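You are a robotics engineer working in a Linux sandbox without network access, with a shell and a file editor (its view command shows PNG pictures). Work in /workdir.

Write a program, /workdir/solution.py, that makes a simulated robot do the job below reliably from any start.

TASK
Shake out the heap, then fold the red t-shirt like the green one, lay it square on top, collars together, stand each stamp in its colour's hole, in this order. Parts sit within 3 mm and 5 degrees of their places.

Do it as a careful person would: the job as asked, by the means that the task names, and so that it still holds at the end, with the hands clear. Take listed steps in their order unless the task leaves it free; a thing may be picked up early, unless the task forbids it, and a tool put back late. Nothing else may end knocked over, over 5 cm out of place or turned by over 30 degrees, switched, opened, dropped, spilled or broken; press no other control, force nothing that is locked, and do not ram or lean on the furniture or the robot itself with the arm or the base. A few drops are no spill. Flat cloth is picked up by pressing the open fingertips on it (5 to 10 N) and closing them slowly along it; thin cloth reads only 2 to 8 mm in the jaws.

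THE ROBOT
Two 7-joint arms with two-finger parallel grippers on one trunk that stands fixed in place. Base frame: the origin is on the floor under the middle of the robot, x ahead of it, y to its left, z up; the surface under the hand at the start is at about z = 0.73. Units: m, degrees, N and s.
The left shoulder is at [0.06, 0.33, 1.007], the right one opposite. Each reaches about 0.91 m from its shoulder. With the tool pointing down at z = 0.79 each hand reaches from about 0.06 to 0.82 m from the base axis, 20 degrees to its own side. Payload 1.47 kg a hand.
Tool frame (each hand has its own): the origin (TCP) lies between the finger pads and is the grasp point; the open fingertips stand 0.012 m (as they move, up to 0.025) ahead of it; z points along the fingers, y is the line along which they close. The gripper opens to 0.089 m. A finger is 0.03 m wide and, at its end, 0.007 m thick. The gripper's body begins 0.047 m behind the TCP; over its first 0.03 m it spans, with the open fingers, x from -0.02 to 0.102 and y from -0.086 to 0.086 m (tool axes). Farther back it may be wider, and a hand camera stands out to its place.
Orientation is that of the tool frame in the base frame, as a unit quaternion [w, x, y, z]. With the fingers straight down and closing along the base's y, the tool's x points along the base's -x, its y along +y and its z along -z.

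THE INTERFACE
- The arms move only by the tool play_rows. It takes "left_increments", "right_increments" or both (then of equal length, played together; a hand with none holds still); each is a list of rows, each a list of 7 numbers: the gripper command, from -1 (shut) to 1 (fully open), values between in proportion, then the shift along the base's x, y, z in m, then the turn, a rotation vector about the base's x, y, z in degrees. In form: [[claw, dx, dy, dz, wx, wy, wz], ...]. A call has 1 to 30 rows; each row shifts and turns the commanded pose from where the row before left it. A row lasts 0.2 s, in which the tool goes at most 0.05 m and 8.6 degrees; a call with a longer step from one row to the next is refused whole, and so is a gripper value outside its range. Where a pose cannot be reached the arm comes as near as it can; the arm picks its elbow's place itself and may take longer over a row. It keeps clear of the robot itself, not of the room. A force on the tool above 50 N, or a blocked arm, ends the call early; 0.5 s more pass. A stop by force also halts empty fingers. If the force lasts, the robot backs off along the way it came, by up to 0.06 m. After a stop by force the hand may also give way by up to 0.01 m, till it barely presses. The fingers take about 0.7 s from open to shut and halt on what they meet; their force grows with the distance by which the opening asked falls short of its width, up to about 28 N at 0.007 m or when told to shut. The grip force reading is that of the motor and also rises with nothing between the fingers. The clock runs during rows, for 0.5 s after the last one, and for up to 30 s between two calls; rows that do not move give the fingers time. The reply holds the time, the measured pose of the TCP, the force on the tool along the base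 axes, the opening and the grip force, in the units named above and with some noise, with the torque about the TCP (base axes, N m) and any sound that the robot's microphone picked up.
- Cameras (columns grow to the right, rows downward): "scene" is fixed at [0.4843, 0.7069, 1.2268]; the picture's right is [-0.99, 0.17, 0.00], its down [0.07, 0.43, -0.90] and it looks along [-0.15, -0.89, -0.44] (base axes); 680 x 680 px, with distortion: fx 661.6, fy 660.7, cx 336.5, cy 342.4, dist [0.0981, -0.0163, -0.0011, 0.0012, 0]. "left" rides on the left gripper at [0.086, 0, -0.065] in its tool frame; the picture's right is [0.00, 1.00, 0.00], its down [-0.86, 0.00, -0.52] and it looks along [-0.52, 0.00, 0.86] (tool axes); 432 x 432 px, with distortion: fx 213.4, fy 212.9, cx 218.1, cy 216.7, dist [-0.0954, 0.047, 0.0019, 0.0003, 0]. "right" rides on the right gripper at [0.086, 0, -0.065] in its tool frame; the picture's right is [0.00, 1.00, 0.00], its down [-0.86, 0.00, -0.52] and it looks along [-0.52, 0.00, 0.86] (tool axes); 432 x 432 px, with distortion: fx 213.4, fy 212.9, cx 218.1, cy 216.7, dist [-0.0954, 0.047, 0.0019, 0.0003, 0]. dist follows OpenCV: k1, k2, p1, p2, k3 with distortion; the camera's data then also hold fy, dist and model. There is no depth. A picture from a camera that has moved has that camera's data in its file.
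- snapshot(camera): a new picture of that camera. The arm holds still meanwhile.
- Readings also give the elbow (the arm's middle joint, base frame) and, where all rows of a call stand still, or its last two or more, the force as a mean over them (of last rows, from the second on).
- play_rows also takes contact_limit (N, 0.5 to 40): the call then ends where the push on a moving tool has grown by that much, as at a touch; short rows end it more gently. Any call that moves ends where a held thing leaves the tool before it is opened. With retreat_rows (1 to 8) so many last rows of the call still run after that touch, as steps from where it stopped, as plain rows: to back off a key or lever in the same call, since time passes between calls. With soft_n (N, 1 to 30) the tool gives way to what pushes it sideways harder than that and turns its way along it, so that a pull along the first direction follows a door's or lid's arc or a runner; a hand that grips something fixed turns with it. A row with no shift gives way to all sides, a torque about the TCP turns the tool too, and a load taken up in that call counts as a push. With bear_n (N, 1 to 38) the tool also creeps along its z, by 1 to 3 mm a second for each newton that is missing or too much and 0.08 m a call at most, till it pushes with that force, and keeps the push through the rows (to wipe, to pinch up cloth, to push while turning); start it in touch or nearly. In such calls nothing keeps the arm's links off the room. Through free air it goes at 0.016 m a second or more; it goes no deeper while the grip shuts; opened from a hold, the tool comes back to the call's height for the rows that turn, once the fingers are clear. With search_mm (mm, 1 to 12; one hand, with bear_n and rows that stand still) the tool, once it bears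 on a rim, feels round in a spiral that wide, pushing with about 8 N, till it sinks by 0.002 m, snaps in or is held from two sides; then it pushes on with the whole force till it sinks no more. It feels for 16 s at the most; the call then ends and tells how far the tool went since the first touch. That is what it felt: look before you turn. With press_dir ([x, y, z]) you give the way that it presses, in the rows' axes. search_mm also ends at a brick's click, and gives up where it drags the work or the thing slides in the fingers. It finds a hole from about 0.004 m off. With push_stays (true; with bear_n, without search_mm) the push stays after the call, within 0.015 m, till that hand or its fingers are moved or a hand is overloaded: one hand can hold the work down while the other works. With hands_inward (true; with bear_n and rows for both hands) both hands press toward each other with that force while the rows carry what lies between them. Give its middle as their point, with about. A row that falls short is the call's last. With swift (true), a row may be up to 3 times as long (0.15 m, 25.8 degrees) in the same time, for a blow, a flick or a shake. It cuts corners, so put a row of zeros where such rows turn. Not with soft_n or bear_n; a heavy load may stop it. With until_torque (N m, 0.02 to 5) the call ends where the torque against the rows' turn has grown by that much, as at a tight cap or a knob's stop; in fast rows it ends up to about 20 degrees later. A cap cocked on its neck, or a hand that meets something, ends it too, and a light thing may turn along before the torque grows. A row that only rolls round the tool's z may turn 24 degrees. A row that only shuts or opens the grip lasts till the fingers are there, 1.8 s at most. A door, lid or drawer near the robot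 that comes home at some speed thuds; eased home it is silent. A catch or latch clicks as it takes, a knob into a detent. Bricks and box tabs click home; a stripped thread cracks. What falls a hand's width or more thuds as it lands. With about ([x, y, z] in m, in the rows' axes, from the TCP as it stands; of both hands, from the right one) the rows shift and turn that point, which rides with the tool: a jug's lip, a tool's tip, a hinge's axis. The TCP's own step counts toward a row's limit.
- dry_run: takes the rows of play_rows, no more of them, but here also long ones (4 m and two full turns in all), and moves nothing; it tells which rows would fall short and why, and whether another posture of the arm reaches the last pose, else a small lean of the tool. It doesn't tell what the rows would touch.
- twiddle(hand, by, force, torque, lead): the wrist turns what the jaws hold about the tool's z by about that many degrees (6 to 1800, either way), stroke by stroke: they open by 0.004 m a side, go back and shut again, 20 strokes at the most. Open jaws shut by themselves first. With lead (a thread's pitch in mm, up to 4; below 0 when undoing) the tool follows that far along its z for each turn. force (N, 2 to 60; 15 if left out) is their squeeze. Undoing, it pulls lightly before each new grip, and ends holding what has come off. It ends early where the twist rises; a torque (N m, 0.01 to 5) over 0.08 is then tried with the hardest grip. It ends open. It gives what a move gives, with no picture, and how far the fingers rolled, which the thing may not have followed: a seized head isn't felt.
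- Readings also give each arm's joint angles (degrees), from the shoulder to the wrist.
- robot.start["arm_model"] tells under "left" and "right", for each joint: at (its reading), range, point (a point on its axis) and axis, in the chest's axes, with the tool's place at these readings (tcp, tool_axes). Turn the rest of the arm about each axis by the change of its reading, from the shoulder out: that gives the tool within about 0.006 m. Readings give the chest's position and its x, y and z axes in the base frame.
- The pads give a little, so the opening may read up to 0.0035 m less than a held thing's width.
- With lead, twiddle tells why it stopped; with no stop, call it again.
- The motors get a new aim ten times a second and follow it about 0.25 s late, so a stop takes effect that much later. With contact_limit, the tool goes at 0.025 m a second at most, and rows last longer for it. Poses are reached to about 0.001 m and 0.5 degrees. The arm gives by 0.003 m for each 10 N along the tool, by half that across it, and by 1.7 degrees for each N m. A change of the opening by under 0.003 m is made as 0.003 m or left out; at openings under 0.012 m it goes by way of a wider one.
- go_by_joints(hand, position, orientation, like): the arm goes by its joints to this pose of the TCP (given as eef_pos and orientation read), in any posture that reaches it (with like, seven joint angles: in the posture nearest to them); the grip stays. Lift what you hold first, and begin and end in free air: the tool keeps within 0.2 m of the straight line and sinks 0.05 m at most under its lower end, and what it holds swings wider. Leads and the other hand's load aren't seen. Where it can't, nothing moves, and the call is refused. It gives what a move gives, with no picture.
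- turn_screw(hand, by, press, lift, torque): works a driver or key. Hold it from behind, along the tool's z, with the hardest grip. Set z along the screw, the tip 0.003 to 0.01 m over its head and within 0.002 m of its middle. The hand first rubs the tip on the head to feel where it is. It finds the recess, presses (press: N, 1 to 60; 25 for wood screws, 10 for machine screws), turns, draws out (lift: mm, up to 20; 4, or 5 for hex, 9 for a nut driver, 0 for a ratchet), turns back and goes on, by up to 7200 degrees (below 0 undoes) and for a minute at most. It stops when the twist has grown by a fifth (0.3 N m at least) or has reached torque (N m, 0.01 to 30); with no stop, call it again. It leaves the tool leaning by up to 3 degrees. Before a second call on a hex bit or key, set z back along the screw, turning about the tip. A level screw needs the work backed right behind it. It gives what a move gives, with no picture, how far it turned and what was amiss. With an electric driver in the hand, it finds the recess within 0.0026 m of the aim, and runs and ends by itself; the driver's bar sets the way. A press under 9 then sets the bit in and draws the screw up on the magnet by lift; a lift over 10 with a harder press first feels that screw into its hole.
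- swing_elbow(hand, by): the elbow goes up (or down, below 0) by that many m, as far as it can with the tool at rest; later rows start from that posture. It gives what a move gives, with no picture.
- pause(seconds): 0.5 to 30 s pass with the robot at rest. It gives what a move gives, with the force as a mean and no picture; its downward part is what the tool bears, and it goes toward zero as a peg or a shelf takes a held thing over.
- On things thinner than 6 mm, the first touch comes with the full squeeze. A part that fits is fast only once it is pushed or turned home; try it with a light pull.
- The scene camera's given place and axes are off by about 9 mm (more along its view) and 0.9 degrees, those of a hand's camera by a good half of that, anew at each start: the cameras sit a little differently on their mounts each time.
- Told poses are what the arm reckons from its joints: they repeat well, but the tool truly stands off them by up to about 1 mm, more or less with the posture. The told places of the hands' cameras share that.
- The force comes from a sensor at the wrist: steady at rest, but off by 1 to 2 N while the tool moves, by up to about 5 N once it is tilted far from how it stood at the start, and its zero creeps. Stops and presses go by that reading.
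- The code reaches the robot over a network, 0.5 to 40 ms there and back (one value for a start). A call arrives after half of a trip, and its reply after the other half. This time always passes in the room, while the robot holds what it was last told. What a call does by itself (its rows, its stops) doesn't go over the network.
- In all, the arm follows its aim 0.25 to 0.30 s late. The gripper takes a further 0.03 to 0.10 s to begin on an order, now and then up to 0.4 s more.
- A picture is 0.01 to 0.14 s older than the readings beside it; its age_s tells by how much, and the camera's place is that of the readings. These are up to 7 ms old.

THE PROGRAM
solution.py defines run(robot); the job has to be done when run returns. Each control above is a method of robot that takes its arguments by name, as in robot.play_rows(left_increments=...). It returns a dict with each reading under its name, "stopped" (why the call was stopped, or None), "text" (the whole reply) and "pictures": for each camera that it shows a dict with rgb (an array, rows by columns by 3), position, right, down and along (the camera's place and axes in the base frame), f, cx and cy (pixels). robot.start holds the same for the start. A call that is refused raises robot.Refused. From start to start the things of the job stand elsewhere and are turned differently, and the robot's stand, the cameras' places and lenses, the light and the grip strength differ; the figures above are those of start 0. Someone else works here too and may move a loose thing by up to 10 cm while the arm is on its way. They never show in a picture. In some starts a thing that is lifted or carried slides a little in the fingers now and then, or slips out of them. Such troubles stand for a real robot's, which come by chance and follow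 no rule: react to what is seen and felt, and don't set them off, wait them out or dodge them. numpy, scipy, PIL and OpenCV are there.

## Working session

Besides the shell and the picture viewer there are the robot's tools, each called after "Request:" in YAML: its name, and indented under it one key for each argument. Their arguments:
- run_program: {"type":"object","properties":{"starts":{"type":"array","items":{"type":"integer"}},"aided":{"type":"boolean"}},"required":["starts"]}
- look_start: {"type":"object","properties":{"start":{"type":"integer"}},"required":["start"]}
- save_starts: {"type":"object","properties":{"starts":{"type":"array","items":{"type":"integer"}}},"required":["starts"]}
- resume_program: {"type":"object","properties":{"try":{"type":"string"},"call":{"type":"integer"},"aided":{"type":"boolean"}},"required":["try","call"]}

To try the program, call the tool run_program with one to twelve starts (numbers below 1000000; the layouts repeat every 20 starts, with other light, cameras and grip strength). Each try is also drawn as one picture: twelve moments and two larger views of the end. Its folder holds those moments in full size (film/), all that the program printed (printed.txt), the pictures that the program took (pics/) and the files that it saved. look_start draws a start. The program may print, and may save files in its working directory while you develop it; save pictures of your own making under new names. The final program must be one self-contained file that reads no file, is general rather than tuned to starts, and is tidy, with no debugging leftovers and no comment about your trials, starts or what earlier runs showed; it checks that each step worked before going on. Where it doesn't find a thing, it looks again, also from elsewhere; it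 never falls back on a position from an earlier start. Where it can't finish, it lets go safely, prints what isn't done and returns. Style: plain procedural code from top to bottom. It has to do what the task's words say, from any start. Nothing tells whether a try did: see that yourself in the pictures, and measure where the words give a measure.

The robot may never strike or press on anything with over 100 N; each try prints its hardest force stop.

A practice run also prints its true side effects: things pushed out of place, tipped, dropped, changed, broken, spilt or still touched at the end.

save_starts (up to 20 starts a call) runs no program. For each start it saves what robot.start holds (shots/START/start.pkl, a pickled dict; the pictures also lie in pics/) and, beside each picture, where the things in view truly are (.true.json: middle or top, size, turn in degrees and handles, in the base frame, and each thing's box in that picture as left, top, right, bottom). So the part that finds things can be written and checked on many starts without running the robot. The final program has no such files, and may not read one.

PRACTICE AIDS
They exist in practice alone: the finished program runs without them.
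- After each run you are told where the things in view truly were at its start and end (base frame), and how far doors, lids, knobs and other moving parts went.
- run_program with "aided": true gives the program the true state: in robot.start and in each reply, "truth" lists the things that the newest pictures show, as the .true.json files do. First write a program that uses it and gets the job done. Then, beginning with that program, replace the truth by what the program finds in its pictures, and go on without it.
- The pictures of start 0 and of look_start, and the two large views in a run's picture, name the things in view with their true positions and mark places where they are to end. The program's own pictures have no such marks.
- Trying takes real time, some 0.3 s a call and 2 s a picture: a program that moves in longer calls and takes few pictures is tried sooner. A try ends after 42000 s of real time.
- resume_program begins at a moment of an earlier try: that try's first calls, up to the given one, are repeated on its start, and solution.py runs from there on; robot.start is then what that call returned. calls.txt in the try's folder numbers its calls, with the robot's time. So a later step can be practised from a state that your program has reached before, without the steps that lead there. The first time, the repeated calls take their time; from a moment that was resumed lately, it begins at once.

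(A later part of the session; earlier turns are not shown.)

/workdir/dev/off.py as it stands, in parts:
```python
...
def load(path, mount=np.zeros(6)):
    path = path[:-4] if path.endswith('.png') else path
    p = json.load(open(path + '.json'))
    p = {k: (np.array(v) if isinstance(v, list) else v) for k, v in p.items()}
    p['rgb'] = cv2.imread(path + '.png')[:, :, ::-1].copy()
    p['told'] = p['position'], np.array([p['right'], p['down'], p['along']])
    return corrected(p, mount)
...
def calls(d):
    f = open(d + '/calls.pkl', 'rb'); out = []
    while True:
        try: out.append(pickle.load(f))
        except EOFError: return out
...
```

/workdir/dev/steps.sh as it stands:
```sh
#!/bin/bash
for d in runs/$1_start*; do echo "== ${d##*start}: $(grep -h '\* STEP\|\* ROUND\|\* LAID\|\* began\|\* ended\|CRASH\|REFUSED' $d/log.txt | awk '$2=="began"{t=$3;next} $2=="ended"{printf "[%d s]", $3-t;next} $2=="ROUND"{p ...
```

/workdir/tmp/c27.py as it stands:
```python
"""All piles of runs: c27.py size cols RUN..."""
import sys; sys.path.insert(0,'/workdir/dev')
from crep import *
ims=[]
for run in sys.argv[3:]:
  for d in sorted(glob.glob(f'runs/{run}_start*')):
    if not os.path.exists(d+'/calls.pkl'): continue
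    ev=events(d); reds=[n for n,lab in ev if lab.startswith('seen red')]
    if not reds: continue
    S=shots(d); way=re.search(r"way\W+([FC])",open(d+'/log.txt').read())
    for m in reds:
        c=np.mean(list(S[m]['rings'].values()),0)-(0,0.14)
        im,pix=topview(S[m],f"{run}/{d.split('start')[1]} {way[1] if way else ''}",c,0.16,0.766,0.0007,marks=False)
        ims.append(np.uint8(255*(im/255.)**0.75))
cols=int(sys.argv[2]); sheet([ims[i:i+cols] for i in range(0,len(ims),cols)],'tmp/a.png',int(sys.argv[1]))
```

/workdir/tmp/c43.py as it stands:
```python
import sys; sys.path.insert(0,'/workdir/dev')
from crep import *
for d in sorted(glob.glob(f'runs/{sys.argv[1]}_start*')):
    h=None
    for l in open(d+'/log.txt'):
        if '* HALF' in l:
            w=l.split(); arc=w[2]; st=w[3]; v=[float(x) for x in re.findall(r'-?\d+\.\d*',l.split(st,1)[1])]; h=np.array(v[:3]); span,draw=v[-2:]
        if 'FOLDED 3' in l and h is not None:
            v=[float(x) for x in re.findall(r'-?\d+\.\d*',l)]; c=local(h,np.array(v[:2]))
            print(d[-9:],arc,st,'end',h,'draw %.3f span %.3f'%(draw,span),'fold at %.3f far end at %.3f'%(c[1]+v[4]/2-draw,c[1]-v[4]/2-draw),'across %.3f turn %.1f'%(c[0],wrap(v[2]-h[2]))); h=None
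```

Request:
run_program:
  starts: [100,102,104,107,108,109,110,111,112,114,116,133]
  aided: true

```text
start 100: the program ran to its end; ended at 846 s after 524 calls; force stops 0; side effects: none; picture: runs/022_start100/film.png
truly, at the start (base frame, m): red t-shirt middle [0.429, 0.168, 0.758], its own corners (two of the hem, then the upper outer ends) [[0.465, 0.223, 0.732], [0.373, 0.221, 0.732], [0.338, 0.201, 0.731], [0.52, 0.186, 0.731]], the middle of its top edge [0.379, 0.08, 0.732], 20% lying open; red peg stamp middle [0.68, -0.219, 0.758], turned -70.0 degrees; orange peg stamp middle [0.627, -0.098, 0.758], turned -68.0 degrees; yellow peg stamp middle [0.665, -0.285, 0.758], turned -101.0 degrees; green peg stamp middle [0.601, -0.188, 0.758], turned -107.0 degrees; blue peg stamp middle [0.586, -0.362, 0.758], turned -116.0 degrees; purple peg stamp middle [0.552, -0.26, 0.758], turned -94.0 degrees; folded green t-shirt middle [0.367, -0.268, 0.744], turned -91.0 degrees; gift tray middle [0.367, -0.245, 0.742], turned -90.0 degrees
truly, at the end (base frame, m): red t-shirt middle [0.351, -0.271, 0.767], its own corners (two of the hem, then the upper outer ends) [[0.456, -0.241, 0.766], [0.463, -0.331, 0.763], [0.412, -0.309, 0.774], [0.341, -0.31, 0.761]], the middle of its top edge [0.455, -0.25, 0.769], 26% lying open; red peg stamp middle [0.68, -0.219, 0.758], turned -70.0 degrees; orange peg stamp middle [0.627, -0.098, 0.758], turned -68.0 degrees; yellow peg stamp middle [0.665, -0.285, 0.758], turned -101.0 degrees; green peg stamp middle [0.601, -0.188, 0.758], turned -107.0 degrees; blue peg stamp middle [0.586, -0.362, 0.758], turned -116.0 degrees; purple peg stamp middle [0.552, -0.26, 0.758], turned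 -94.0 degrees; folded green t-shirt middle [0.367, -0.268, 0.744], turned -91.0 degrees; gift tray middle [0.367, -0.245, 0.742], turned -90.0 degrees
Not done: the red t-shirt lies on the green one, but not neatly.

start 102: the program ran to its end; ended at 1052 s after 642 calls; force stops 0; side effects: none; picture: runs/022_start102/film.png
truly, at the start (base frame, m): red t-shirt middle [0.431, 0.154, 0.758], its own corners (two of the hem, then the upper outer ends) [[0.489, 0.124, 0.732], [0.478, 0.215, 0.732], [0.453, 0.248, 0.731], [0.458, 0.065, 0.731]], the middle of its top edge [0.337, 0.194, 0.732], 20% lying open; red peg stamp middle [0.644, -0.241, 0.758], turned -57.0 degrees; orange peg stamp middle [0.686, -0.157, 0.758], turned -102.0 degrees; yellow peg stamp middle [0.659, -0.292, 0.758], turned -124.0 degrees; green peg stamp middle [0.598, -0.227, 0.758], turned -54.0 degrees; blue peg stamp middle [0.578, -0.344, 0.758], turned -60.0 degrees; purple peg stamp middle [0.608, -0.127, 0.758], turned -67.0 degrees; folded green t-shirt middle [0.367, -0.268, 0.744], turned -91.0 degrees; gift tray middle [0.367, -0.245, 0.742], turned -90.0 degrees
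truly, at the end (base frame, m): red t-shirt middle [0.35, -0.269, 0.769], its own corners (two of the hem, then the upper outer ends) [[0.468, -0.222, 0.77], [0.469, -0.304, 0.762], [0.408, -0.317, 0.771], [0.318, -0.287, 0.769]], the middle of its top edge [0.447, -0.258, 0.772], 26% lying open; red peg stamp middle [0.644, -0.241, 0.758], turned -57.0 degrees; orange peg stamp middle [0.686, -0.157, 0.758], turned -102.0 degrees; yellow peg stamp middle [0.659, -0.292, 0.758], turned -124.0 degrees; green peg stamp middle [0.598, -0.227, 0.758], turned -54.0 degrees; blue peg stamp middle [0.578, -0.344, 0.758], turned -60.0 degrees; purple peg stamp middle [0.608, -0.127, 0.758], turned -67.0 degrees; folded green t-shirt middle [0.367, -0.268, 0.744], turned -91.0 degrees; gift tray middle [0.367, -0.245, 0.742], turned -90.0 degrees
Not done: the red t-shirt lies on the green one, but not neatly.

start 104: the program ran to its end; ended at 1095 s after 681 calls; force stops 0; side effects: none; picture: runs/022_start104/film.png
truly, at the start (base frame, m): red t-shirt middle [0.432, 0.163, 0.758], its own corners (two of the hem, then the upper outer ends) [[0.492, 0.19, 0.732], [0.414, 0.238, 0.732], [0.373, 0.239, 0.731], [0.519, 0.129, 0.731]], the middle of its top edge [0.343, 0.115, 0.732], 20% lying open; red peg stamp middle [0.636, -0.302, 0.758], turned -107.0 degrees; orange peg stamp middle [0.608, -0.185, 0.758], turned -75.0 degrees; yellow peg stamp middle [0.623, -0.356, 0.758], turned -76.0 degrees; green peg stamp middle [0.58, -0.127, 0.758], turned -65.0 degrees; blue peg stamp middle [0.579, -0.309, 0.758], turned -62.0 degrees; purple peg stamp middle [0.684, -0.11, 0.758], turned -106.0 degrees; folded green t-shirt middle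 [0.367, -0.268, 0.744], turned -91.0 degrees; gift tray middle [0.367, -0.245, 0.742], turned -90.0 degrees
truly, at the end (base frame, m): red t-shirt middle [0.358, -0.269, 0.768], its own corners (two of the hem, then the upper outer ends) [[0.475, -0.215, 0.764], [0.456, -0.288, 0.768], [0.369, -0.288, 0.787], [0.4, -0.321, 0.764]], the middle of its top edge [0.463, -0.276, 0.764], 26% lying open; red peg stamp middle [0.636, -0.302, 0.758], turned -107.0 degrees; orange peg stamp middle [0.608, -0.185, 0.758], turned -75.0 degrees; yellow peg stamp middle [0.623, -0.356, 0.758], turned -76.0 degrees; green peg stamp middle [0.58, -0.127, 0.758], turned -65.0 degrees; blue peg stamp middle [0.579, -0.309, 0.758], turned -62.0 degrees; purple peg stamp middle [0.684, -0.11, 0.758], turned -106.0 degrees; folded green t-shirt middle [0.367, -0.268, 0.744], turned -91.0 degrees; gift tray middle [0.367, -0.245, 0.742], turned -90.0 degrees
Not done: the red t-shirt lies on the green one, but not neatly.

start 107: the program ran to its end; ended at 858 s after 535 calls; force stops 0; side effects: none; picture: runs/022_start107/film.png
truly, at the start (base frame, m): red t-shirt middle [0.431, 0.165, 0.758], its own corners (two of the hem, then the upper outer ends) [[0.484, 0.204, 0.732], [0.398, 0.235, 0.732], [0.358, 0.228, 0.731], [0.523, 0.15, 0.731]], the middle of its top edge [0.353, 0.1, 0.732], 21% lying open; red peg stamp middle [0.677, -0.247, 0.758], turned -53.0 degrees; orange peg stamp middle [0.597, -0.192, 0.758], turned -81.0 degrees; yellow peg stamp middle [0.675, -0.404, 0.758], turned -92.0 degrees; green peg stamp middle [0.639, -0.14, 0.758], turned -73.0 degrees; blue peg stamp middle [0.599, -0.241, 0.758], turned -107.0 degrees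; purple peg stamp middle [0.552, -0.253, 0.758], turned -68.0 degrees; folded green t-shirt middle [0.367, -0.268, 0.744], turned -91.0 degrees; gift tray middle [0.367, -0.245, 0.742], turned -90.0 degrees
truly, at the end (base frame, m): red t-shirt middle [0.359, -0.273, 0.767], its own corners (two of the hem, then the upper outer ends) [[0.473, -0.218, 0.766], [0.466, -0.301, 0.767], [0.423, -0.295, 0.779], [0.38, -0.309, 0.763]], the middle of its top edge [0.455, -0.277, 0.763], 28% lying open; red peg stamp middle [0.677, -0.247, 0.758], turned -53.0 degrees; orange peg stamp middle [0.597, -0.192, 0.758], turned -81.0 degrees; yellow peg stamp middle [0.675, -0.404, 0.758], turned -92.0 degrees; green peg stamp middle [0.639, -0.14, 0.758], turned -73.0 degrees; blue peg stamp middle [0.599, -0.241, 0.758], turned -107.0 degrees; purple peg stamp middle [0.552, -0.253, 0.758], turned -68.0 degrees; folded green t-shirt middle [0.367, -0.268, 0.744], turned -91.0 degrees; gift tray middle [0.367, -0.245, 0.742], turned -90.0 degrees
Not done: the red t-shirt lies on the green one, but not neatly.

start 108: the program ran to its end; ended at 1046 s after 639 calls; force stops 0; side effects: none; picture: runs/022_start108/film.png
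truly, at the start (base frame, m): red t-shirt middle [0.416, 0.151, 0.758], its own corners (two of the hem, then the upper outer ends) [[0.384, 0.094, 0.732], [0.476, 0.103, 0.732], [0.509, 0.126, 0.731], [0.326, 0.127, 0.731]], the middle of its top edge [0.459, 0.244, 0.732], 20% lying open; red peg stamp middle [0.597, -0.263, 0.758], turned -87.0 degrees; orange peg stamp middle [0.609, -0.105, 0.758], turned -119.0 degrees; yellow peg stamp middle [0.623, -0.386, 0.758], turned -82.0 degrees; green peg stamp middle [0.667, -0.226, 0.758], turned -109.0 degrees; blue peg stamp middle [0.558, -0.274, 0.758], turned -92.0 degrees; purple peg stamp middle [0.567, -0.17, 0.758], turned -63.0 degrees; folded green t-shirt middle [0.367, -0.268, 0.744], turned -91.0 degrees; gift tray middle [0.367, -0.245, 0.742], turned -90.0 degrees
truly, at the end (base frame, m): red t-shirt middle [0.351, -0.268, 0.767], its own corners (two of the hem, then the upper outer ends) [[0.447, -0.229, 0.771], [0.436, -0.294, 0.774], [0.422, -0.313, 0.772], [0.358, -0.289, 0.769]], the middle of its top edge [0.463, -0.253, 0.768], 29% lying open; red peg stamp middle [0.597, -0.263, 0.758], turned -87.0 degrees; orange peg stamp middle [0.609, -0.105, 0.758], turned -119.0 degrees; yellow peg stamp middle [0.623, -0.386, 0.758], turned -82.0 degrees; green peg stamp middle [0.667, -0.226, 0.758], turned -109.0 degrees; blue peg stamp middle [0.558, -0.274, 0.758], turned -92.0 degrees; purple peg stamp middle [0.567, -0.17, 0.758], turned -63.0 degrees; folded green t-shirt middle [0.367, -0.268, 0.744], turned -91.0 degrees; gift tray middle [0.367, -0.245, 0.742], turned -90.0 degrees
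Not done: the red t-shirt lies on the green one, but not neatly.

start 109: the program ran to its end; ended at 865 s after 546 calls; force stops 0; side effects: none; picture: runs/022_start109/film.png
truly, at the start (base frame, m): red t-shirt middle [0.429, 0.168, 0.758], its own corners (two of the hem, then the upper outer ends) [[0.464, 0.223, 0.732], [0.373, 0.221, 0.732], [0.338, 0.2, 0.731], [0.52, 0.187, 0.731]], the middle of its top edge [0.38, 0.079, 0.732], 20% lying open; red peg stamp middle [0.649, -0.256, 0.758], turned -62.0 degrees; orange peg stamp middle [0.613, -0.182, 0.758], turned -95.0 degrees; yellow peg stamp middle [0.549, -0.263, 0.758], turned -68.0 degrees; green peg stamp middle [0.602, -0.138, 0.758], turned -70.0 degrees; blue peg stamp middle [0.659, -0.38, 0.758], turned -50.0 degrees; purple peg stamp middle [0.561, -0.19, 0.758], turned -109.0 degrees; folded green t-shirt middle [0.367, -0.268, 0.744], turned -91.0 degrees; gift tray middle [0.367, -0.245, 0.742], turned -90.0 degrees
truly, at the end (base frame, m): red t-shirt middle [0.355, -0.262, 0.769], its own corners (two of the hem, then the upper outer ends) [[0.443, -0.238, 0.765], [0.437, -0.292, 0.761], [0.405, -0.239, 0.783], [0.381, -0.294, 0.769]], the middle of its top edge [0.468, -0.256, 0.756], 27% lying open; red peg stamp middle [0.649, -0.256, 0.758], turned -62.0 degrees; orange peg stamp middle [0.613, -0.182, 0.758], turned -95.0 degrees; yellow peg stamp middle [0.549, -0.263, 0.758], turned -68.0 degrees; green peg stamp middle [0.602, -0.138, 0.758], turned -70.0 degrees; blue peg stamp middle [0.659, -0.38, 0.758], turned -50.0 degrees; purple peg stamp middle [0.561, -0.19, 0.758], turned -109.0 degrees; folded green t-shirt middle [0.367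, -0.268, 0.744], turned -91.0 degrees; gift tray middle [0.367, -0.245, 0.742], turned -90.0 degrees
Not done: the red t-shirt lies on the green one, but not neatly.

start 110: the program ran to its end; ended at 877 s after 545 calls; force stops 0; side effects: none; picture: runs/022_start110/film.png
truly, at the start (base frame, m): red t-shirt middle [0.414, 0.167, 0.758], its own corners (two of the hem, then the upper outer ends) [[0.358, 0.202, 0.732], [0.361, 0.111, 0.732], [0.382, 0.076, 0.731], [0.395, 0.258, 0.731]], the middle of its top edge [0.503, 0.118, 0.732], 20% lying open; red peg stamp middle [0.613, -0.223, 0.758], turned -87.0 degrees; orange peg stamp middle [0.685, -0.152, 0.758], turned -106.0 degrees; yellow peg stamp middle [0.673, -0.377, 0.758], turned -90.0 degrees; green peg stamp middle [0.63, -0.156, 0.758], turned -74.0 degrees; blue peg stamp middle [0.55, -0.313, 0.758], turned -58.0 degrees; purple peg stamp middle [0.571, -0.189, 0.758], turned -102.0 degrees; folded green t-shirt middle [0.367, -0.268, 0.744], turned -91.0 degrees; gift tray middle [0.367, -0.245, 0.742], turned -90.0 degrees
truly, at the end (base frame, m): red t-shirt middle [0.349, -0.268, 0.767], its own corners (two of the hem, then the upper outer ends) [[0.447, -0.245, 0.765], [0.445, -0.283, 0.769], [0.388, -0.245, 0.782], [0.357, -0.316, 0.763]], the middle of its top edge [0.459, -0.269, 0.767], 26% lying open; red peg stamp middle [0.613, -0.223, 0.758], turned -87.0 degrees; orange peg stamp middle [0.685, -0.152, 0.758], turned -106.0 degrees; yellow peg stamp middle [0.673, -0.377, 0.758], turned -90.0 degrees; green peg stamp middle [0.63, -0.156, 0.758], turned -74.0 degrees; blue peg stamp middle [0.638, -0.428, 0.741], turned -43.0 degrees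; purple peg stamp middle [0.571, -0.189, 0.758], turned -102.0 degrees; folded green t-shirt middle [0.367, -0.268, 0.744], turned -91.0 degrees; gift tray middle [0.367, -0.245, 0.742], turned -90.0 degrees
Not done: the red t-shirt lies on the green one, but not neatly.

start 111: the program ran to its end; ended at 967 s after 595 calls; force stops 0; side effects: none; picture: runs/022_start111/film.png
truly, at the start (base frame, m): red t-shirt middle [0.425, 0.143, 0.757], its own corners (two of the hem, then the upper outer ends) [[0.431, 0.135, 0.731], [0.424, 0.193, 0.731], [0.42, 0.233, 0.732], [0.434, 0.052, 0.731]], the middle of its top edge [0.477, 0.237, 0.733], 24% lying open; red peg stamp middle [0.642, -0.193, 0.758], turned -119.0 degrees; orange peg stamp middle [0.634, -0.13, 0.758], turned -114.0 degrees; yellow peg stamp middle [0.673, -0.276, 0.758], turned -63.0 degrees; green peg stamp middle [0.557, -0.136, 0.758], turned -91.0 degrees; blue peg stamp middle [0.663, -0.346, 0.758], turned -88.0 degrees; purple peg stamp middle [0.57, -0.201, 0.758], turned -114.0 degrees; folded green t-shirt middle [0.367, -0.268, 0.744], turned -91.0 degrees; gift tray middle [0.367, -0.245, 0.742], turned -90.0 degrees
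truly, at the end (base frame, m): red t-shirt middle [0.346, -0.272, 0.768], its own corners (two of the hem, then the upper outer ends) [[0.453, -0.228, 0.765], [0.456, -0.309, 0.758], [0.408, -0.323, 0.774], [0.33, -0.283, 0.767]], the middle of its top edge [0.451, -0.268, 0.764], 26% lying open; red peg stamp middle [0.642, -0.193, 0.758], turned -119.0 degrees; orange peg stamp middle [0.634, -0.13, 0.758], turned -114.0 degrees; yellow peg stamp middle [0.673, -0.276, 0.758], turned -63.0 degrees; green peg stamp middle [0.557, -0.136, 0.758], turned -91.0 degrees; blue peg stamp middle [0.663, -0.346, 0.758], turned -88.0 degrees; purple peg stamp middle [0.57, -0.201, 0.758], turned -114.0 degrees; folded green t-shirt middle [0.368, -0.268, 0.744], turned -91.0 degrees; gift tray middle [0.367, -0.245, 0.742], turned -90.0 degrees
Not done: the red t-shirt lies on the green one, but not neatly.

start 112: the program ran to its end; ended at 1047 s after 671 calls; force stops 0; side effects: none; picture: runs/022_start112/film.png
truly, at the start (base frame, m): red t-shirt middle [0.43, 0.153, 0.758], its own corners (two of the hem, then the upper outer ends) [[0.484, 0.115, 0.732], [0.485, 0.207, 0.732], [0.465, 0.243, 0.731], [0.445, 0.061, 0.731]], the middle of its top edge [0.343, 0.205, 0.732], 20% lying open; red peg stamp middle [0.65, -0.224, 0.758], turned -119.0 degrees; orange peg stamp middle [0.603, -0.155, 0.758], turned -61.0 degrees; yellow peg stamp middle [0.683, -0.353, 0.758], turned -71.0 degrees; green peg stamp middle [0.547, -0.098, 0.758], turned -79.0 degrees; blue peg stamp middle [0.564, -0.372, 0.758], turned -112.0 degrees; purple peg stamp middle [0.645, -0.11, 0.758], turned -95.0 degrees; folded green t-shirt middle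 [0.367, -0.268, 0.744], turned -91.0 degrees; gift tray middle [0.367, -0.245, 0.742], turned -90.0 degrees
truly, at the end (base frame, m): red t-shirt middle [0.598, 0.201, 0.734], its own corners (two of the hem, then the upper outer ends) [[0.441, 0.418, 0.737], [0.336, 0.132, 0.732], [0.602, -0.007, 0.731], [0.782, 0.391, 0.736]], the middle of its top edge [0.788, 0.134, 0.732], 94% lying open; red peg stamp middle [0.65, -0.224, 0.758], turned -119.0 degrees; orange peg stamp middle [0.603, -0.155, 0.758], turned -61.0 degrees; yellow peg stamp middle [0.683, -0.353, 0.758], turned -71.0 degrees; green peg stamp middle [0.547, -0.098, 0.758], turned -79.0 degrees; blue peg stamp middle [0.564, -0.372, 0.758], turned -112.0 degrees; purple peg stamp middle [0.645, -0.11, 0.758], turned -95.0 degrees; folded green t-shirt middle [0.367, -0.268, 0.744], turned -91.0 degrees; gift tray middle [0.367, -0.245, 0.742], turned -90.0 degrees
CRASH 143, in fold_shirt
    spread = spread_shirt()
  File "solution.py", line 990, in spread_shirt
    for step in spreading_steps(shirt, history):
                ~~~~~~~~~~~~~~~^^^^^^^^^^^^^^^^
  File "solution.py", line 1516, in spreading_steps
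    raise TimeoutError('dev cap')
TimeoutError: dev cap

start 114: the program ran to its end; ended at 912 s after 569 calls; force stops 0; side effects: none; picture: runs/022_start114/film.png
truly, at the start (base frame, m): red t-shirt middle [0.414, 0.168, 0.758], its own corners (two of the hem, then the upper outer ends) [[0.362, 0.207, 0.732], [0.357, 0.116, 0.732], [0.376, 0.079, 0.731], [0.403, 0.26, 0.731]], the middle of its top edge [0.499, 0.112, 0.732], 21% lying open; red peg stamp middle [0.622, -0.221, 0.758], turned -123.0 degrees; orange peg stamp middle [0.651, -0.125, 0.758], turned -73.0 degrees; yellow peg stamp middle [0.632, -0.357, 0.758], turned -102.0 degrees; green peg stamp middle [0.585, -0.164, 0.758], turned -91.0 degrees; blue peg stamp middle [0.581, -0.357, 0.758], turned -114.0 degrees; purple peg stamp middle [0.619, -0.273, 0.758], turned -104.0 degrees; folded green t-shirt middle [0.367, -0.268, 0.744], turned -91.0 degrees; gift tray middle [0.367, -0.245, 0.742], turned -90.0 degrees
truly, at the end (base frame, m): red t-shirt middle [0.355, -0.267, 0.768], its own corners (two of the hem, then the upper outer ends) [[0.468, -0.249, 0.763], [0.467, -0.314, 0.767], [0.398, -0.238, 0.777], [0.357, -0.297, 0.763]], the middle of its top edge [0.448, -0.242, 0.766], 27% lying open; red peg stamp middle [0.622, -0.221, 0.758], turned -123.0 degrees; orange peg stamp middle [0.651, -0.125, 0.758], turned -73.0 degrees; yellow peg stamp middle [0.632, -0.357, 0.758], turned -102.0 degrees; green peg stamp middle [0.585, -0.164, 0.758], turned -91.0 degrees; blue peg stamp middle [0.581, -0.357, 0.758], turned -114.0 degrees; purple peg stamp middle [0.619, -0.273, 0.758], turned -104.0 degrees; folded green t-shirt middle [0.367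, -0.268, 0.744], turned -91.0 degrees; gift tray middle [0.367, -0.245, 0.742], turned -90.0 degrees
Not done: the red t-shirt lies on the green one, but not neatly.

start 116: the program ran to its end; ended at 1002 s after 605 calls; force stops 0; side effects: none; picture: runs/022_start116/film.png
truly, at the start (base frame, m): red t-shirt middle [0.406, 0.164, 0.757], its own corners (two of the hem, then the upper outer ends) [[0.395, 0.162, 0.731], [0.451, 0.145, 0.731], [0.489, 0.132, 0.732], [0.318, 0.193, 0.731]], the middle of its top edge [0.47, 0.079, 0.733], 25% lying open; red peg stamp middle [0.65, -0.204, 0.758], turned -104.0 degrees; orange peg stamp middle [0.626, -0.124, 0.758], turned -82.0 degrees; yellow peg stamp middle [0.62, -0.386, 0.758], turned -102.0 degrees; green peg stamp middle [0.545, -0.171, 0.758], turned -102.0 degrees; blue peg stamp middle [0.649, -0.246, 0.758], turned -105.0 degrees; purple peg stamp middle [0.546, -0.091, 0.758], turned -64.0 degrees; folded green t-shirt middle [0.367, -0.268, 0.744], turned -91.0 degrees; gift tray middle [0.367, -0.245, 0.742], turned -90.0 degrees
truly, at the end (base frame, m): red t-shirt middle [0.531, 0.232, 0.735], its own corners (two of the hem, then the upper outer ends) [[0.272, 0.149, 0.732], [0.377, 0.434, 0.735], [0.668, 0.338, 0.731], [0.531, 0.034, 0.737]], the middle of its top edge [0.716, 0.165, 0.732], 91% lying open; red peg stamp middle [0.65, -0.204, 0.758], turned -104.0 degrees; orange peg stamp middle [0.626, -0.124, 0.758], turned -82.0 degrees; yellow peg stamp middle [0.62, -0.386, 0.758], turned -102.0 degrees; green peg stamp middle [0.545, -0.171, 0.758], turned -102.0 degrees; blue peg stamp middle [0.649, -0.246, 0.758], turned -105.0 degrees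; purple peg stamp middle [0.546, -0.091, 0.758], turned -64.0 degrees; folded green t-shirt middle [0.367, -0.268, 0.744], turned -91.0 degrees; gift tray middle [0.367, -0.245, 0.742], turned -90.0 degrees
CRASH 143, in fold_shirt
    spread = spread_shirt()
  File "solution.py", line 990, in spread_shirt
    for step in spreading_steps(shirt, history):
                ~~~~~~~~~~~~~~~^^^^^^^^^^^^^^^^
  File "solution.py", line 1516, in spreading_steps
    raise TimeoutError('dev cap')
TimeoutError: dev cap

start 133: the program ran to its end; ended at 930 s after 575 calls; force stops 0; side effects: none; picture: runs/022_start133/film.png
truly, at the start (base frame, m): red t-shirt middle [0.437, -0.047, 0.757], its own corners (two of the hem, then the upper outer ends) [[0.448, -0.047, 0.731], [0.396, -0.02, 0.731], [0.361, -0.001, 0.732], [0.519, -0.09, 0.731]], the middle of its top edge [0.388, 0.048, 0.733], 25% lying open; red peg stamp middle [0.674, -0.532, 0.758], turned -102.0 degrees; orange peg stamp middle [0.596, -0.332, 0.758], turned -73.0 degrees; yellow peg stamp middle [0.571, -0.586, 0.758], turned -121.0 degrees; green peg stamp middle [0.661, -0.432, 0.758], turned -88.0 degrees; blue peg stamp middle [0.549, -0.486, 0.758], turned -53.0 degrees; purple peg stamp middle [0.597, -0.479, 0.758], turned -76.0 degrees; gift tray middle [0.367, -0.445, 0.742], turned -90.0 degrees; folded green t-shirt middle [0.367, -0.468, 0.744], turned -91.0 degrees
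truly, at the end (base frame, m): red t-shirt middle [0.358, -0.47, 0.769], its own corners (two of the hem, then the upper outer ends) [[0.452, -0.436, 0.766], [0.447, -0.507, 0.773], [0.409, -0.5, 0.789], [0.37, -0.507, 0.766]], the middle of its top edge [0.47, -0.454, 0.77], 27% lying open; red peg stamp middle [0.674, -0.532, 0.758], turned -102.0 degrees; orange peg stamp middle [0.596, -0.332, 0.758], turned -73.0 degrees; yellow peg stamp middle [0.571, -0.586, 0.758], turned -121.0 degrees; green peg stamp middle [0.661, -0.432, 0.758], turned -88.0 degrees; blue peg stamp middle [0.549, -0.486, 0.758], turned -53.0 degrees; purple peg stamp middle [0.597, -0.479, 0.758], turned -76.0 degrees; gift tray middle [0.367, -0.445, 0.742], turned -90.0 degrees
Not done: the red t-shirt lies on the green one, but not neatly.
```

```bash
cd /workdir; bash dev/steps.sh 022; python3 tmp/c46.py 022 | cut -c1-260 | head -40; python3 tmp/c43.py 022 | cut -c1-200
```

```text
== 100: | rope rope diagonal shoulders side fold fold half pile LAID | tray rope rope diagonal shoulders side fold fold half pile LAID [4474 s]
== 102: | rope rope diagonal shoulders hem side hem(n) shoulders side fold fold half pile LAID | tray rope(X) rope rope diagonal shoulders side side fold fold half pile LAID [5442 s]
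== 104: | rope rope diagonal shoulders side hem(n) shoulders tail side shoulders side side fold fold half pile LAID | tray rope rope diagonal shoulders side fold fold half pile LAID [5495 s]
== 107: | rope rope diagonal shoulders hem side fold fold half pile LAID | tray rope rope diagonal hem side fold fold half pile LAID [4723 s]
== 108: | rope rope diagonal corner shoulders side side fold fold half(X) half(X) half pile LAID | tray rope rope diagonal corner hem side fold fold half pile LAID [5346 s]
== 109: | rope rope diagonal shoulders side fold fold half(X) half pile LAID | tray rope rope diagonal shoulders side fold fold half pile LAID [4456 s]
== 110: | rope rope diagonal shoulders hem side fold fold half pile LAID | tray rope rope diagonal shoulders side fold fold half pile LAID [4737 s]
== 111: | rope rope diagonal shoulders side side fold fold half pile LAID | tray rope rope diagonal side hem(n) shoulders hem side fold fold half pile LAID [5068 s]
== 112: | rope rope diagonal(X) rope rope diagonal corner shoulders tail side(n) hem shoulders side side fold fold half pile LAID | tray rope rope diagonal shoulders rope rope diagonal shoulders CRASH [5526 s]
== 114: | rope rope diagonal shoulders hem side fold fold half pile LAID | tray rope rope diagonal shoulders hem side fold fold half pile LAID [4800 s]
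== 116: | rope rope diagonal shoulders side side fold fold half pile LAID | tray rope rope diagonal shoulders side hem(n) shoulders side hem(n) rope rope diagonal shoulders hem CRASH [5400 s]
== 133: | rope rope diagonal shoulders hem side side fold fold half pile LAID | tray rope rope diagonal shoulders side fold fold half pile LAID [4997 s]
022/100  [0.91 0.41 0.11 0.62 0.96 1.18 0.58 0.76] gcol -0.018 +0.102 col +0.006 +0.082 top-col +0.014 pt 0.165 g 0.155 hem-neck +0.005 neck [-0.0001  0.0863]
022/100  [0.77 0.09 0.33 0.71 0.73 0.7  0.53 0.73] gcol +0.008 +0.108 col -0.015 +0.091 top-col +0.012 pt 0.164 g 0.155 hem-neck +0.008 neck [-0.0185  0.0901]
022/102  [0.86 0.27 0.82 1.05 0.66 0.69 0.54 0.78] gcol -0.002 +0.108 col +0.013 +0.093 top-col +0.010 pt 0.164 g 0.154 hem-neck +0.020 neck [0.0108 0.0805]
022/102  [0.6  0.15 0.39 0.67 1.65 1.09 0.86 0.71] gcol +0.012 +0.108 col +0.000 +0.065 top-col +0.040 pt 0.171 g 0.155 hem-neck +0.022 neck [-0.0111  0.0801]
022/104  [2.46 2.8  0.89 1.27 1.23 0.54 0.83 0.88] gcol -0.010 +0.110 col -0.023 +0.074 top-col +0.037 pt 0.169 g 0.155 hem-neck +0.019 neck [-0.0366  0.0877]
022/104  [0.52 0.15 0.23 0.78 0.95 0.37 0.48 0.74] gcol +0.008 +0.106 col +0.006 +0.082 top-col +0.027 pt 0.163 g 0.155 hem-neck +0.012 neck [0.0086 0.0962]
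022/107  [1.23 1.47 0.16 0.78 0.74 0.4  0.3  0.75] gcol +0.008 +0.088 col -0.015 +0.091 top-col +0.015 pt 0.160 g 0.155 hem-neck +0.018 neck [-0.0162  0.0906]
022/107  [1.36 1.31 0.58 1.06 0.78 0.55 0.56 0.62] gcol +0.008 +0.106 col +0.012 +0.087 top-col +0.021 pt 0.166 g 0.157 hem-neck +0.018 neck [0.0093 0.0884]
022/108  [3.88 3.91 1.48 2.05 1.54 0.76 1.18 0.67] gcol -0.018 +0.102 col +0.032 +0.084 top-col +0.042 pt 0.174 g 0.155 hem-neck +0.008 neck [0.0331 0.0979]
022/108  [0.94 0.63 0.01 0.74 0.7  0.53 0.73 0.65] gcol -0.016 +0.086 col -0.009 +0.089 top-col +0.020 pt 0.167 g 0.155 hem-neck -0.016 neck [-0.0155  0.0972]
022/109  [1.   1.23 0.15 1.07 0.77 0.31 0.18 0.65] gcol +0.020 +0.096 col -0.016 +0.092 top-col +0.016 pt 0.158 g 0.155 hem-neck -0.005 neck [-0.0214  0.0982]
022/109  [1.   0.29 0.47 0.72 0.71 0.5  0.49 0.5 ] gcol +0.010 +0.086 col -0.012 +0.089 top-col +0.018 pt 0.164 g 0.155 hem-neck -0.025 neck [-0.0124  0.1031]
022/110  [0.54 0.45 0.42 0.57 0.61 0.25 0.18 0.67] gcol +0.010 +0.088 col -0.012 +0.105 top-col +0.003 pt 0.158 g 0.155 hem-neck -0.014 neck [-0.0116  0.0992]
022/110  [0.89 0.37 0.74 0.57 0.91 0.75 0.46 0.64] gcol +0.022 +0.104 col +0.004 +0.083 top-col +0.018 pt 0.162 g 0.155 hem-neck -0.012 neck [0.0024 0.0944]
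022/111  [0.71 0.34 0.44 1.07 1.14 0.71 0.22 0.62] gcol +0.008 +0.108 col -0.010 +0.077 top-col +0.022 pt 0.158 g 0.155 hem-neck +0.008 neck [-0.0211  0.0846]
022/111  [1.13 0.18 0.61 0.75 1.57 1.26 0.29 0.72] gcol -0.002 +0.076 col +0.008 +0.065 top-col +0.028 pt 0.160 g 0.155 hem-neck +0.005 neck [-0.0009  0.0855]
022/112  [0.73 0.69 0.26 0.86 0.75 0.44 0.52 0.65] gcol +0.008 +0.088 col -0.012 +0.088 top-col +0.028 pt 0.164 g 0.155 hem-neck -0.011 neck [-0.0199  0.1045]
022/114  [0.72 0.51 0.42 0.81 0.99 0.39 0.67 0.66] gcol -0.016 +0.086 col -0.014 +0.081 top-col +0.030 pt 0.166 g 0.156 hem-neck -0.010 neck [-0.021   0.1031]
022/114  [1.12 0.76 0.38 0.82 1.17 0.8  0.38 0.8 ] gcol +0.006 +0.108 col -0.023 +0.085 top-col +0.016 pt 0.161 g 0.155 hem-neck +0.020 neck [-0.028   0.0813]
022/116  [0.66 0.61 0.08 0.6  1.19 0.65 0.45 0.61] gcol -0.002 +0.076 col -0.008 +0.075 top-col +0.027 pt 0.163 g 0.155 hem-neck +0.020 neck [-0.0121  0.0812]
022/133  [2.49 1.25 1.89 1.34 1.67 0.54 0.33 0.78] gcol +0.008 +0.106 col -0.033 +0.070 top-col +0.033 pt 0.160 g 0.154 hem-neck +0.010 neck [-0.0376  0.0869]
022/133  [0.61 0.29 0.28 0.69 0.41 0.47 0.54 0.74] gcol +0.008 +0.106 col -0.004 +0.097 top-col +0.014 pt 0.164 g 0.154 hem-neck -0.018 neck [-0.0137  0.1032]
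None
{'name': 'red t-shirt', 'centre': [0.358, -0.47, 0.769], 'corners': [[0.257, -0.38, 0.771], [0.261, -0.557, 0.763], [0.458, -0.563, 0.756], [0.457, -0.38, 0.758]], 'top_z': 0.8, 'own_corners': [[0.452, -0.436, 0.766], [0.447, -0.507, 0.773], [0.409, -0.5, 0.78
_start100 M 0.025 end [   0.4333    0.0079 -115.9512] draw 0.153 span 0.441 fold at -0.219 far end at -0.431 across -0.002 turn 7.5
_start100 M 0.025 end [   0.4344   -0.0024 -115.9296] draw 0.139 span 0.437 fold at -0.207 far end at -0.423 across -0.007 turn -0.2
_start102 M 0.025 end [   0.4551   -0.0171 -111.4052] draw 0.146 span 0.445 fold at -0.208 far end at -0.416 across -0.009 turn 3.3
_start102 M 0.025 end [   0.4705   -0.022  -110.1433] draw 0.141 span 0.442 fold at -0.207 far end at -0.418 across -0.005 turn 3.3
_start104 M 0.025 end [  0.4733  -0.0184 250.9066] draw 0.147 span 0.441 fold at -0.201 far end at -0.414 across -0.011 turn -0.3
_start104 M 0.025 end [   0.4518   -0.0168 -113.2951] draw 0.141 span 0.446 fold at -0.212 far end at -0.422 across -0.002 turn 0.4
_start107 M 0.025 end [  0.4174   0.0245 240.7463] draw 0.163 span 0.446 fold at -0.206 far end at -0.419 across -0.004 turn 1.4
_start107 M 0.025 end [   0.4177    0.0388 -119.1056] draw 0.176 span 0.443 fold at -0.204 far end at -0.417 across -0.002 turn 0.1
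_start108 M 0.025 end [   0.4163   -0.015  -115.0302] draw 0.130 span 0.439 fold at -0.203 far end at -0.416 across 0.008 turn 4.1
_start108 M 0.025 end [   0.4507    0.0026 -114.3929] draw 0.152 span 0.440 fold at -0.204 far end at -0.415 across 0.006 turn 2.7
_start109 M 0.025 end [   0.428     0.0087 -115.2369] draw 0.155 span 0.439 fold at -0.215 far end at -0.446 across -0.007 turn -1.1
_start109 M 0.025 end [   0.4322    0.0083 -115.9041] draw 0.157 span 0.444 fold at -0.214 far end at -0.424 across -0.004 turn 4.2
_start110 M 0.025 end [   0.454    -0.0071 -113.5063] draw 0.146 span 0.441 fold at -0.216 far end at -0.426 across -0.013 turn 2.6
_start110 M 0.025 end [   0.4236    0.0206 -117.2915] draw 0.162 span 0.441 fold at -0.204 far end at -0.421 across -0.004 turn 1.4
_start111 M 0.025 end [  0.4812  -0.0218 252.5504] draw 0.149 span 0.442 fold at -0.211 far end at -0.419 across -0.010 turn -0.6
_start111 M 0.025 end [  0.4709  -0.0107 249.4156] draw 0.151 span 0.440 fold at -0.221 far end at -0.432 across -0.005 turn 5.5
_start112 M 0.025 end [  0.4844  -0.0227 252.6895] draw 0.144 span 0.438 fold at -0.213 far end at -0.419 across -0.008 turn 0.0
_start114 M 0.025 end [   0.4497    0.0103 -115.3691] draw 0.157 span 0.440 fold at -0.197 far end at -0.414 across 0.000 turn 1.3
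_start114 M 0.025 end [   0.4174    0.0215 -119.4619] draw 0.157 span 0.443 fold at -0.204 far end at -0.415 across -0.009 turn 1.6
_start116 M 0.025 end [   0.464    -0.0192 -110.647 ] draw 0.145 span 0.444 fold at -0.211 far end at -0.424 across -0.012 turn 3.8
_start133 M 0.025 end [  0.4919  -0.0297 253.2017] draw 0.144 span 0.444 fold at -0.204 far end at -0.418 across -0.014 turn -1.1
_start133 M 0.025 end [   0.4222   -0.0033 -113.5642] draw 0.151 span 0.442 fold at -0.198 far end at -0.410 across 0.004 turn -3.5
```

```bash
cd /workdir; python3 tmp/c27.py 330 6 022; grep -h "LAID" runs/022_start*/log.txt | cut -c1-200
```

```text
  * LAID [0.91 0.41 0.11 0.62 0.96 1.18 0.58 0.76] [ 0.0076 -0.0134  0.0041  0.0145] [0.1922 0.2197] [ 0.0115 -0.0232]
  * LAID [0.77 0.09 0.33 0.71 0.73 0.7  0.53 0.73] [ 0.0078 -0.0054  0.0021  0.0124] [0.1908 0.2267] [-0.0052 -0.0145]
  * LAID [0.86 0.27 0.82 1.05 0.66 0.69 0.54 0.78] [ 0.0097 -0.006  -0.006   0.0137] [0.1859 0.2222] [-0.0006 -0.0153]
  * LAID [0.6  0.15 0.39 0.67 1.65 1.09 0.86 0.71] [-0.0001 -0.0059  0.0059  0.0096] [0.1895 0.2263] [ 0.0126 -0.0205]
  * LAID [2.46 2.8  0.89 1.27 1.23 0.54 0.83 0.88] [0.0393 0.0023 0.0179 0.0066] [0.2354 0.2335] [ 0.0018 -0.0119]
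  * LAID [0.52 0.15 0.23 0.78 0.95 0.37 0.48 0.74] [0.0037 0.0001 0.0082 0.0075] [0.1921 0.2267] [-0.0011 -0.008 ]
  * LAID [1.23 1.47 0.16 0.78 0.74 0.4  0.3  0.75] [ 0.0197 -0.002   0.014   0.0023] [0.2146 0.2188] [-0.0055 -0.007 ]
  * LAID [1.36 1.31 0.58 1.06 0.78 0.55 0.56 0.62] [ 0.0217 -0.001   0.0082  0.007 ] [0.2139 0.2216] [ 0.0062 -0.0104]
  * LAID [3.88 3.91 1.48 2.05 1.54 0.76 1.18 0.67] [0.0179 0.0179 0.0621 0.0059] [0.2536 0.2613] [ 0.0166 -0.0021]
  * LAID [0.94 0.63 0.01 0.74 0.7  0.53 0.73 0.65] [0.0119 0.0009 0.0078 0.015 ] [0.2005 0.2334] [ 0.0015 -0.0115]
  * LAID [1.   1.23 0.15 1.07 0.77 0.31 0.18 0.65] [ 0.0137 -0.0016  0.016   0.0103] [0.2102 0.226 ] [ 0.0052 -0.0046]
  * LAID [1.   0.29 0.47 0.72 0.71 0.5  0.49 0.5 ] [-0.002  -0.0015  0.016   0.0125] [0.1943 0.226 ] [-0.0049 -0.0099]
  * LAID [0.54 0.45 0.42 0.57 0.61 0.25 0.18 0.67] [-0.0044 -0.0013  0.006   0.0086] [0.1818 0.2229] [-0.0034 -0.0043]
  * LAID [0.89 0.37 0.74 0.57 0.91 0.75 0.46 0.64] [ 0.0077 -0.008  -0.001   0.0143] [0.1831 0.2248] [ 0.0047 -0.0158]
  * LAID [0.71 0.34 0.44 1.07 1.14 0.71 0.22 0.62] [ 0.0055 -0.0099  0.0077  0.0114] [0.1952 0.2227] [ 0.0076 -0.0136]
  * LAID [1.13 0.18 0.61 0.75 1.57 1.26 0.29 0.72] [ 0.0099 -0.0156  0.0016  0.0181] [0.1891 0.2239] [ 0.0185 -0.0205]
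  * LAID [0.73 0.69 0.26 0.86 0.75 0.44 0.52 0.65] [0.0098 0.0064 0.0117 0.0065] [0.2011 0.2325] [ 0.0093 -0.0023]
  * LAID [0.72 0.51 0.42 0.81 0.99 0.39 0.67 0.66] [0.0114 0.0029 0.0059 0.0083] [0.1963 0.2318] [-0.0008 -0.0086]
  * LAID [1.12 0.76 0.38 0.82 1.17 0.8  0.38 0.8 ] [ 0.0036 -0.0078  0.0178  0.0106] [0.2004 0.22  ] [-0.0104 -0.0143]
  * LAID [0.66 0.61 0.08 0.6  1.19 0.65 0.45 0.61] [ 0.0094 -0.006   0.01    0.0105] [0.1979 0.2222] [ 0.0044 -0.0137]
  * LAID [2.49 1.25 1.89 1.34 1.67 0.54 0.33 0.78] [-0.005  -0.0063  0.0398  0.0106] [0.2109 0.2298] [-0.0001 -0.0119]
  * LAID [0.61 0.29 0.28 0.69 0.41 0.47 0.54 0.74] [0.0042 0.0027 0.0097 0.0086] [0.1945 0.2269] [ 0.0079 -0.0065]
```

View /workdir/tmp/a.png

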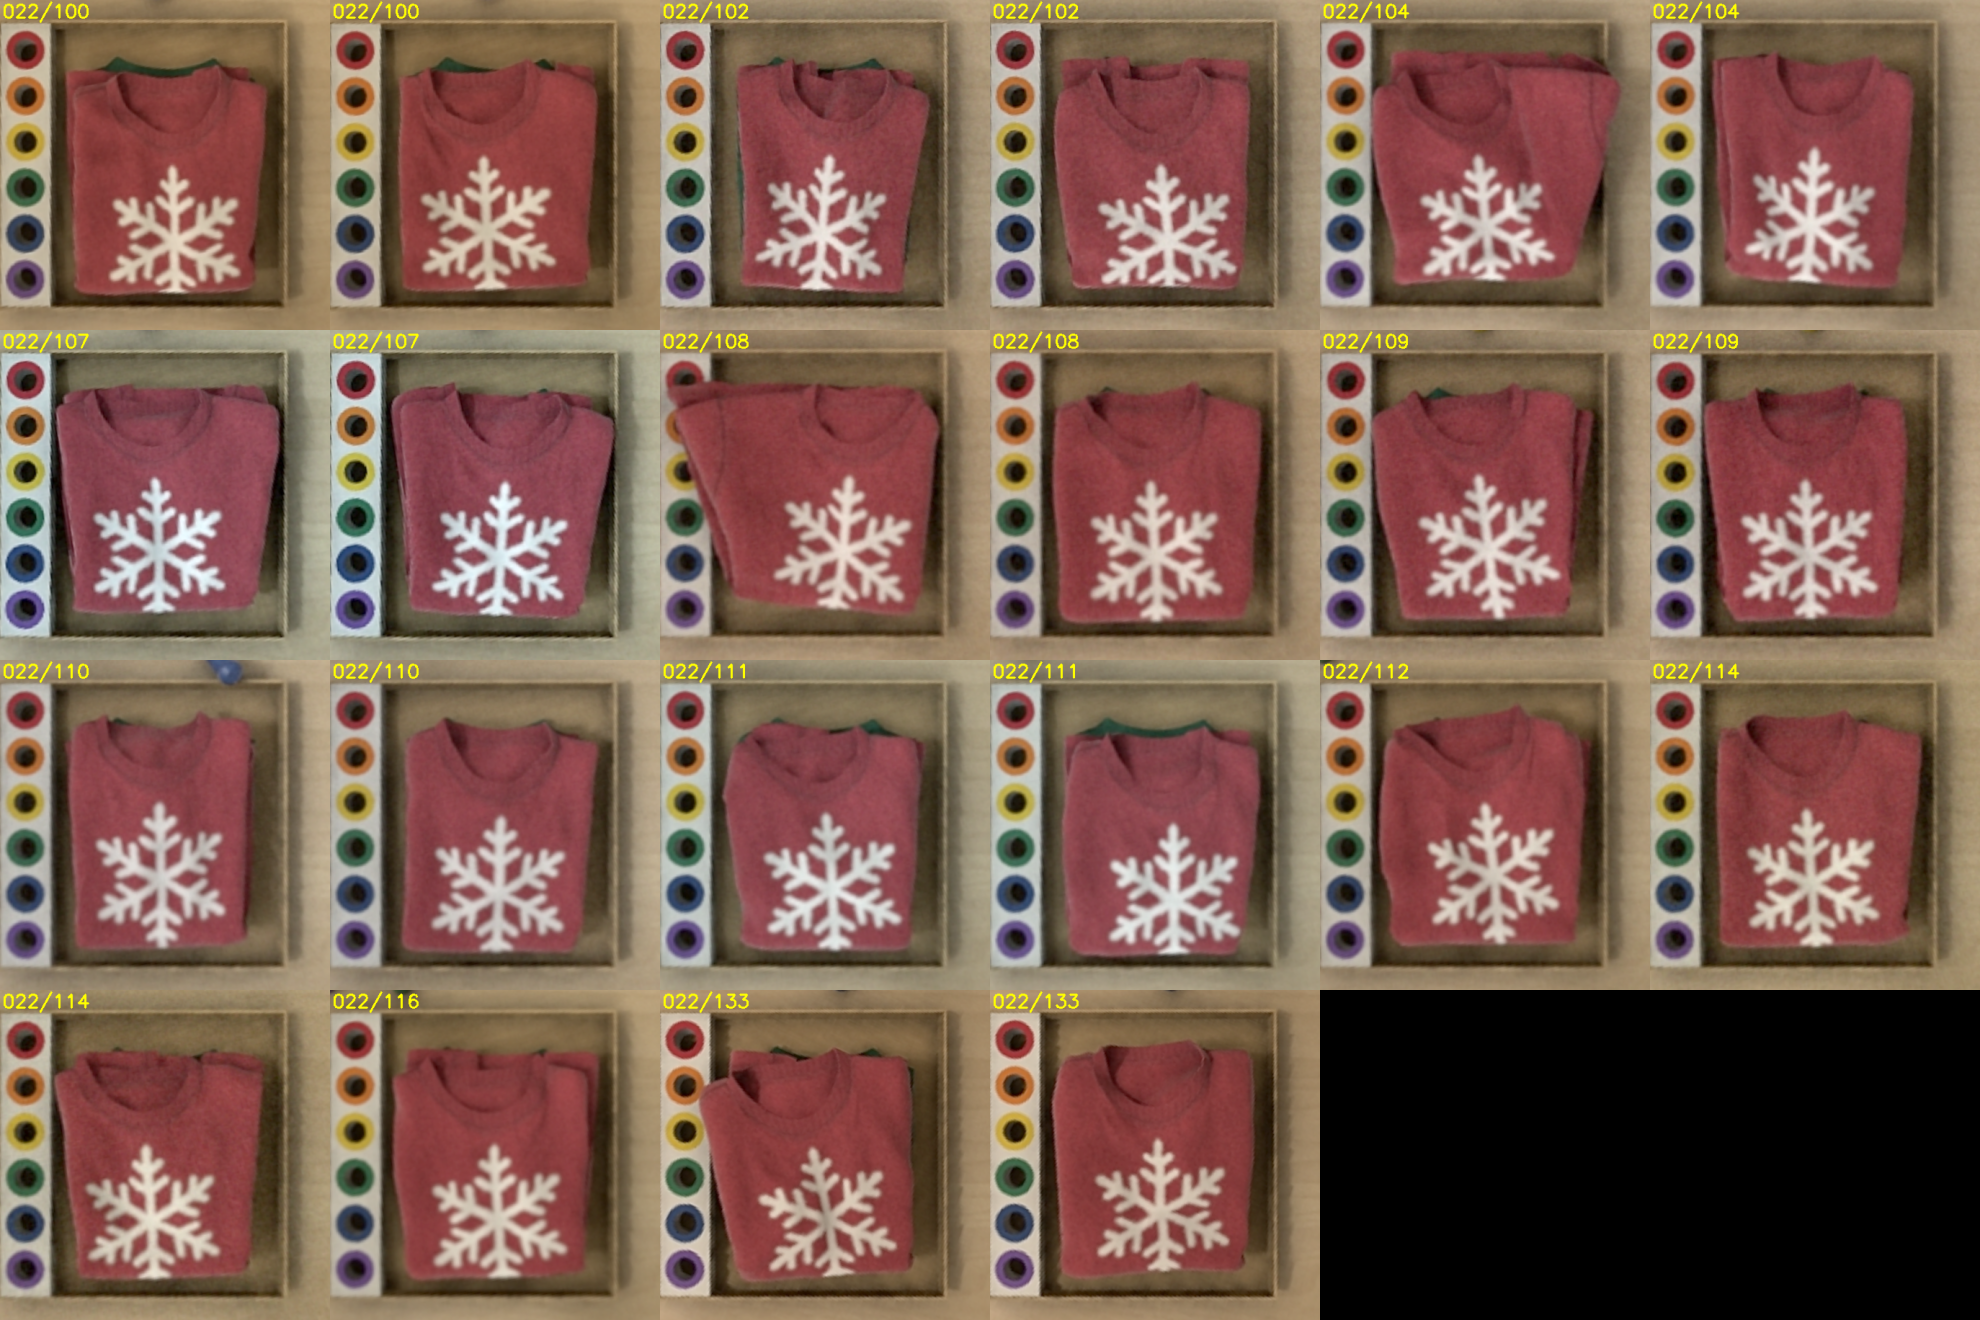

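```bash
cd /workdir; cat > tmp/c47.py <<'E'
import sys, pickle, numpy as np
np.set_printoptions(precision=3, suppress=True)
d, name = sys.argv[1], sys.argv[2]
f=open(d+'/calls.pkl','rb'); n=0; last=None
while True:
    try: nm,kw,r,st=pickle.load(f)
    except EOFError: break
    n+=1
    for t in r.get('truth',[]):
        if t['name'].startswith(name):
            c=np.array(t.get('centre',t.get('middle')))
            if last is None or np.abs(c-last[1]).max()>0.004: print(n,nm,c,'prev seen at',last and last[0])
            last=(n,c)
    for l in r.get('text','').split('\n'):
        if 'sound' in l.lower() or 'thud' in l.lower() or 'heard' in l.lower(): print(n,nm,l)
E
python3 tmp/c47.py runs/022_start110 blue; grep -n "STEP\|HALF" runs/022_start110/log.txt | head -30
```

```text
1 play_rows [ 0.55  -0.313  0.758] prev seen at None
292 play_rows [ 0.529 -0.325  0.754] prev seen at 291
531 play_rows [ 0.619 -0.411  0.741] prev seen at 530
533 play_rows [ 0.638 -0.428  0.741] prev seen at 532
99:  * STEP rope True
127:  * STEP rope True
162:  * STEP diagonal True
202:  * STEP shoulders True
243:  * STEP hem True
278:  * STEP side True
321:  * STEP fold True
354:  * STEP fold True
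364:  * HALF M 0.025 [   0.454    -0.0071 -113.5063] [ 0.067  -0.0263 -0.067  -0.0263] 0.4414 0.1464
390:  * STEP half True
435:  * STEP pile True
474:  * STEP tray True
502:  * STEP rope True
530:  * STEP rope True
565:  * STEP diagonal True
605:  * STEP shoulders True
644:  * STEP side True
686:  * STEP fold True
714:  * STEP fold True
724:  * HALF M 0.025 [   0.4236    0.0206 -117.2915] [ 0.0643 -0.0244 -0.0643 -0.0244] 0.4405 0.1617
750:  * STEP half True
795:  * STEP pile True
```

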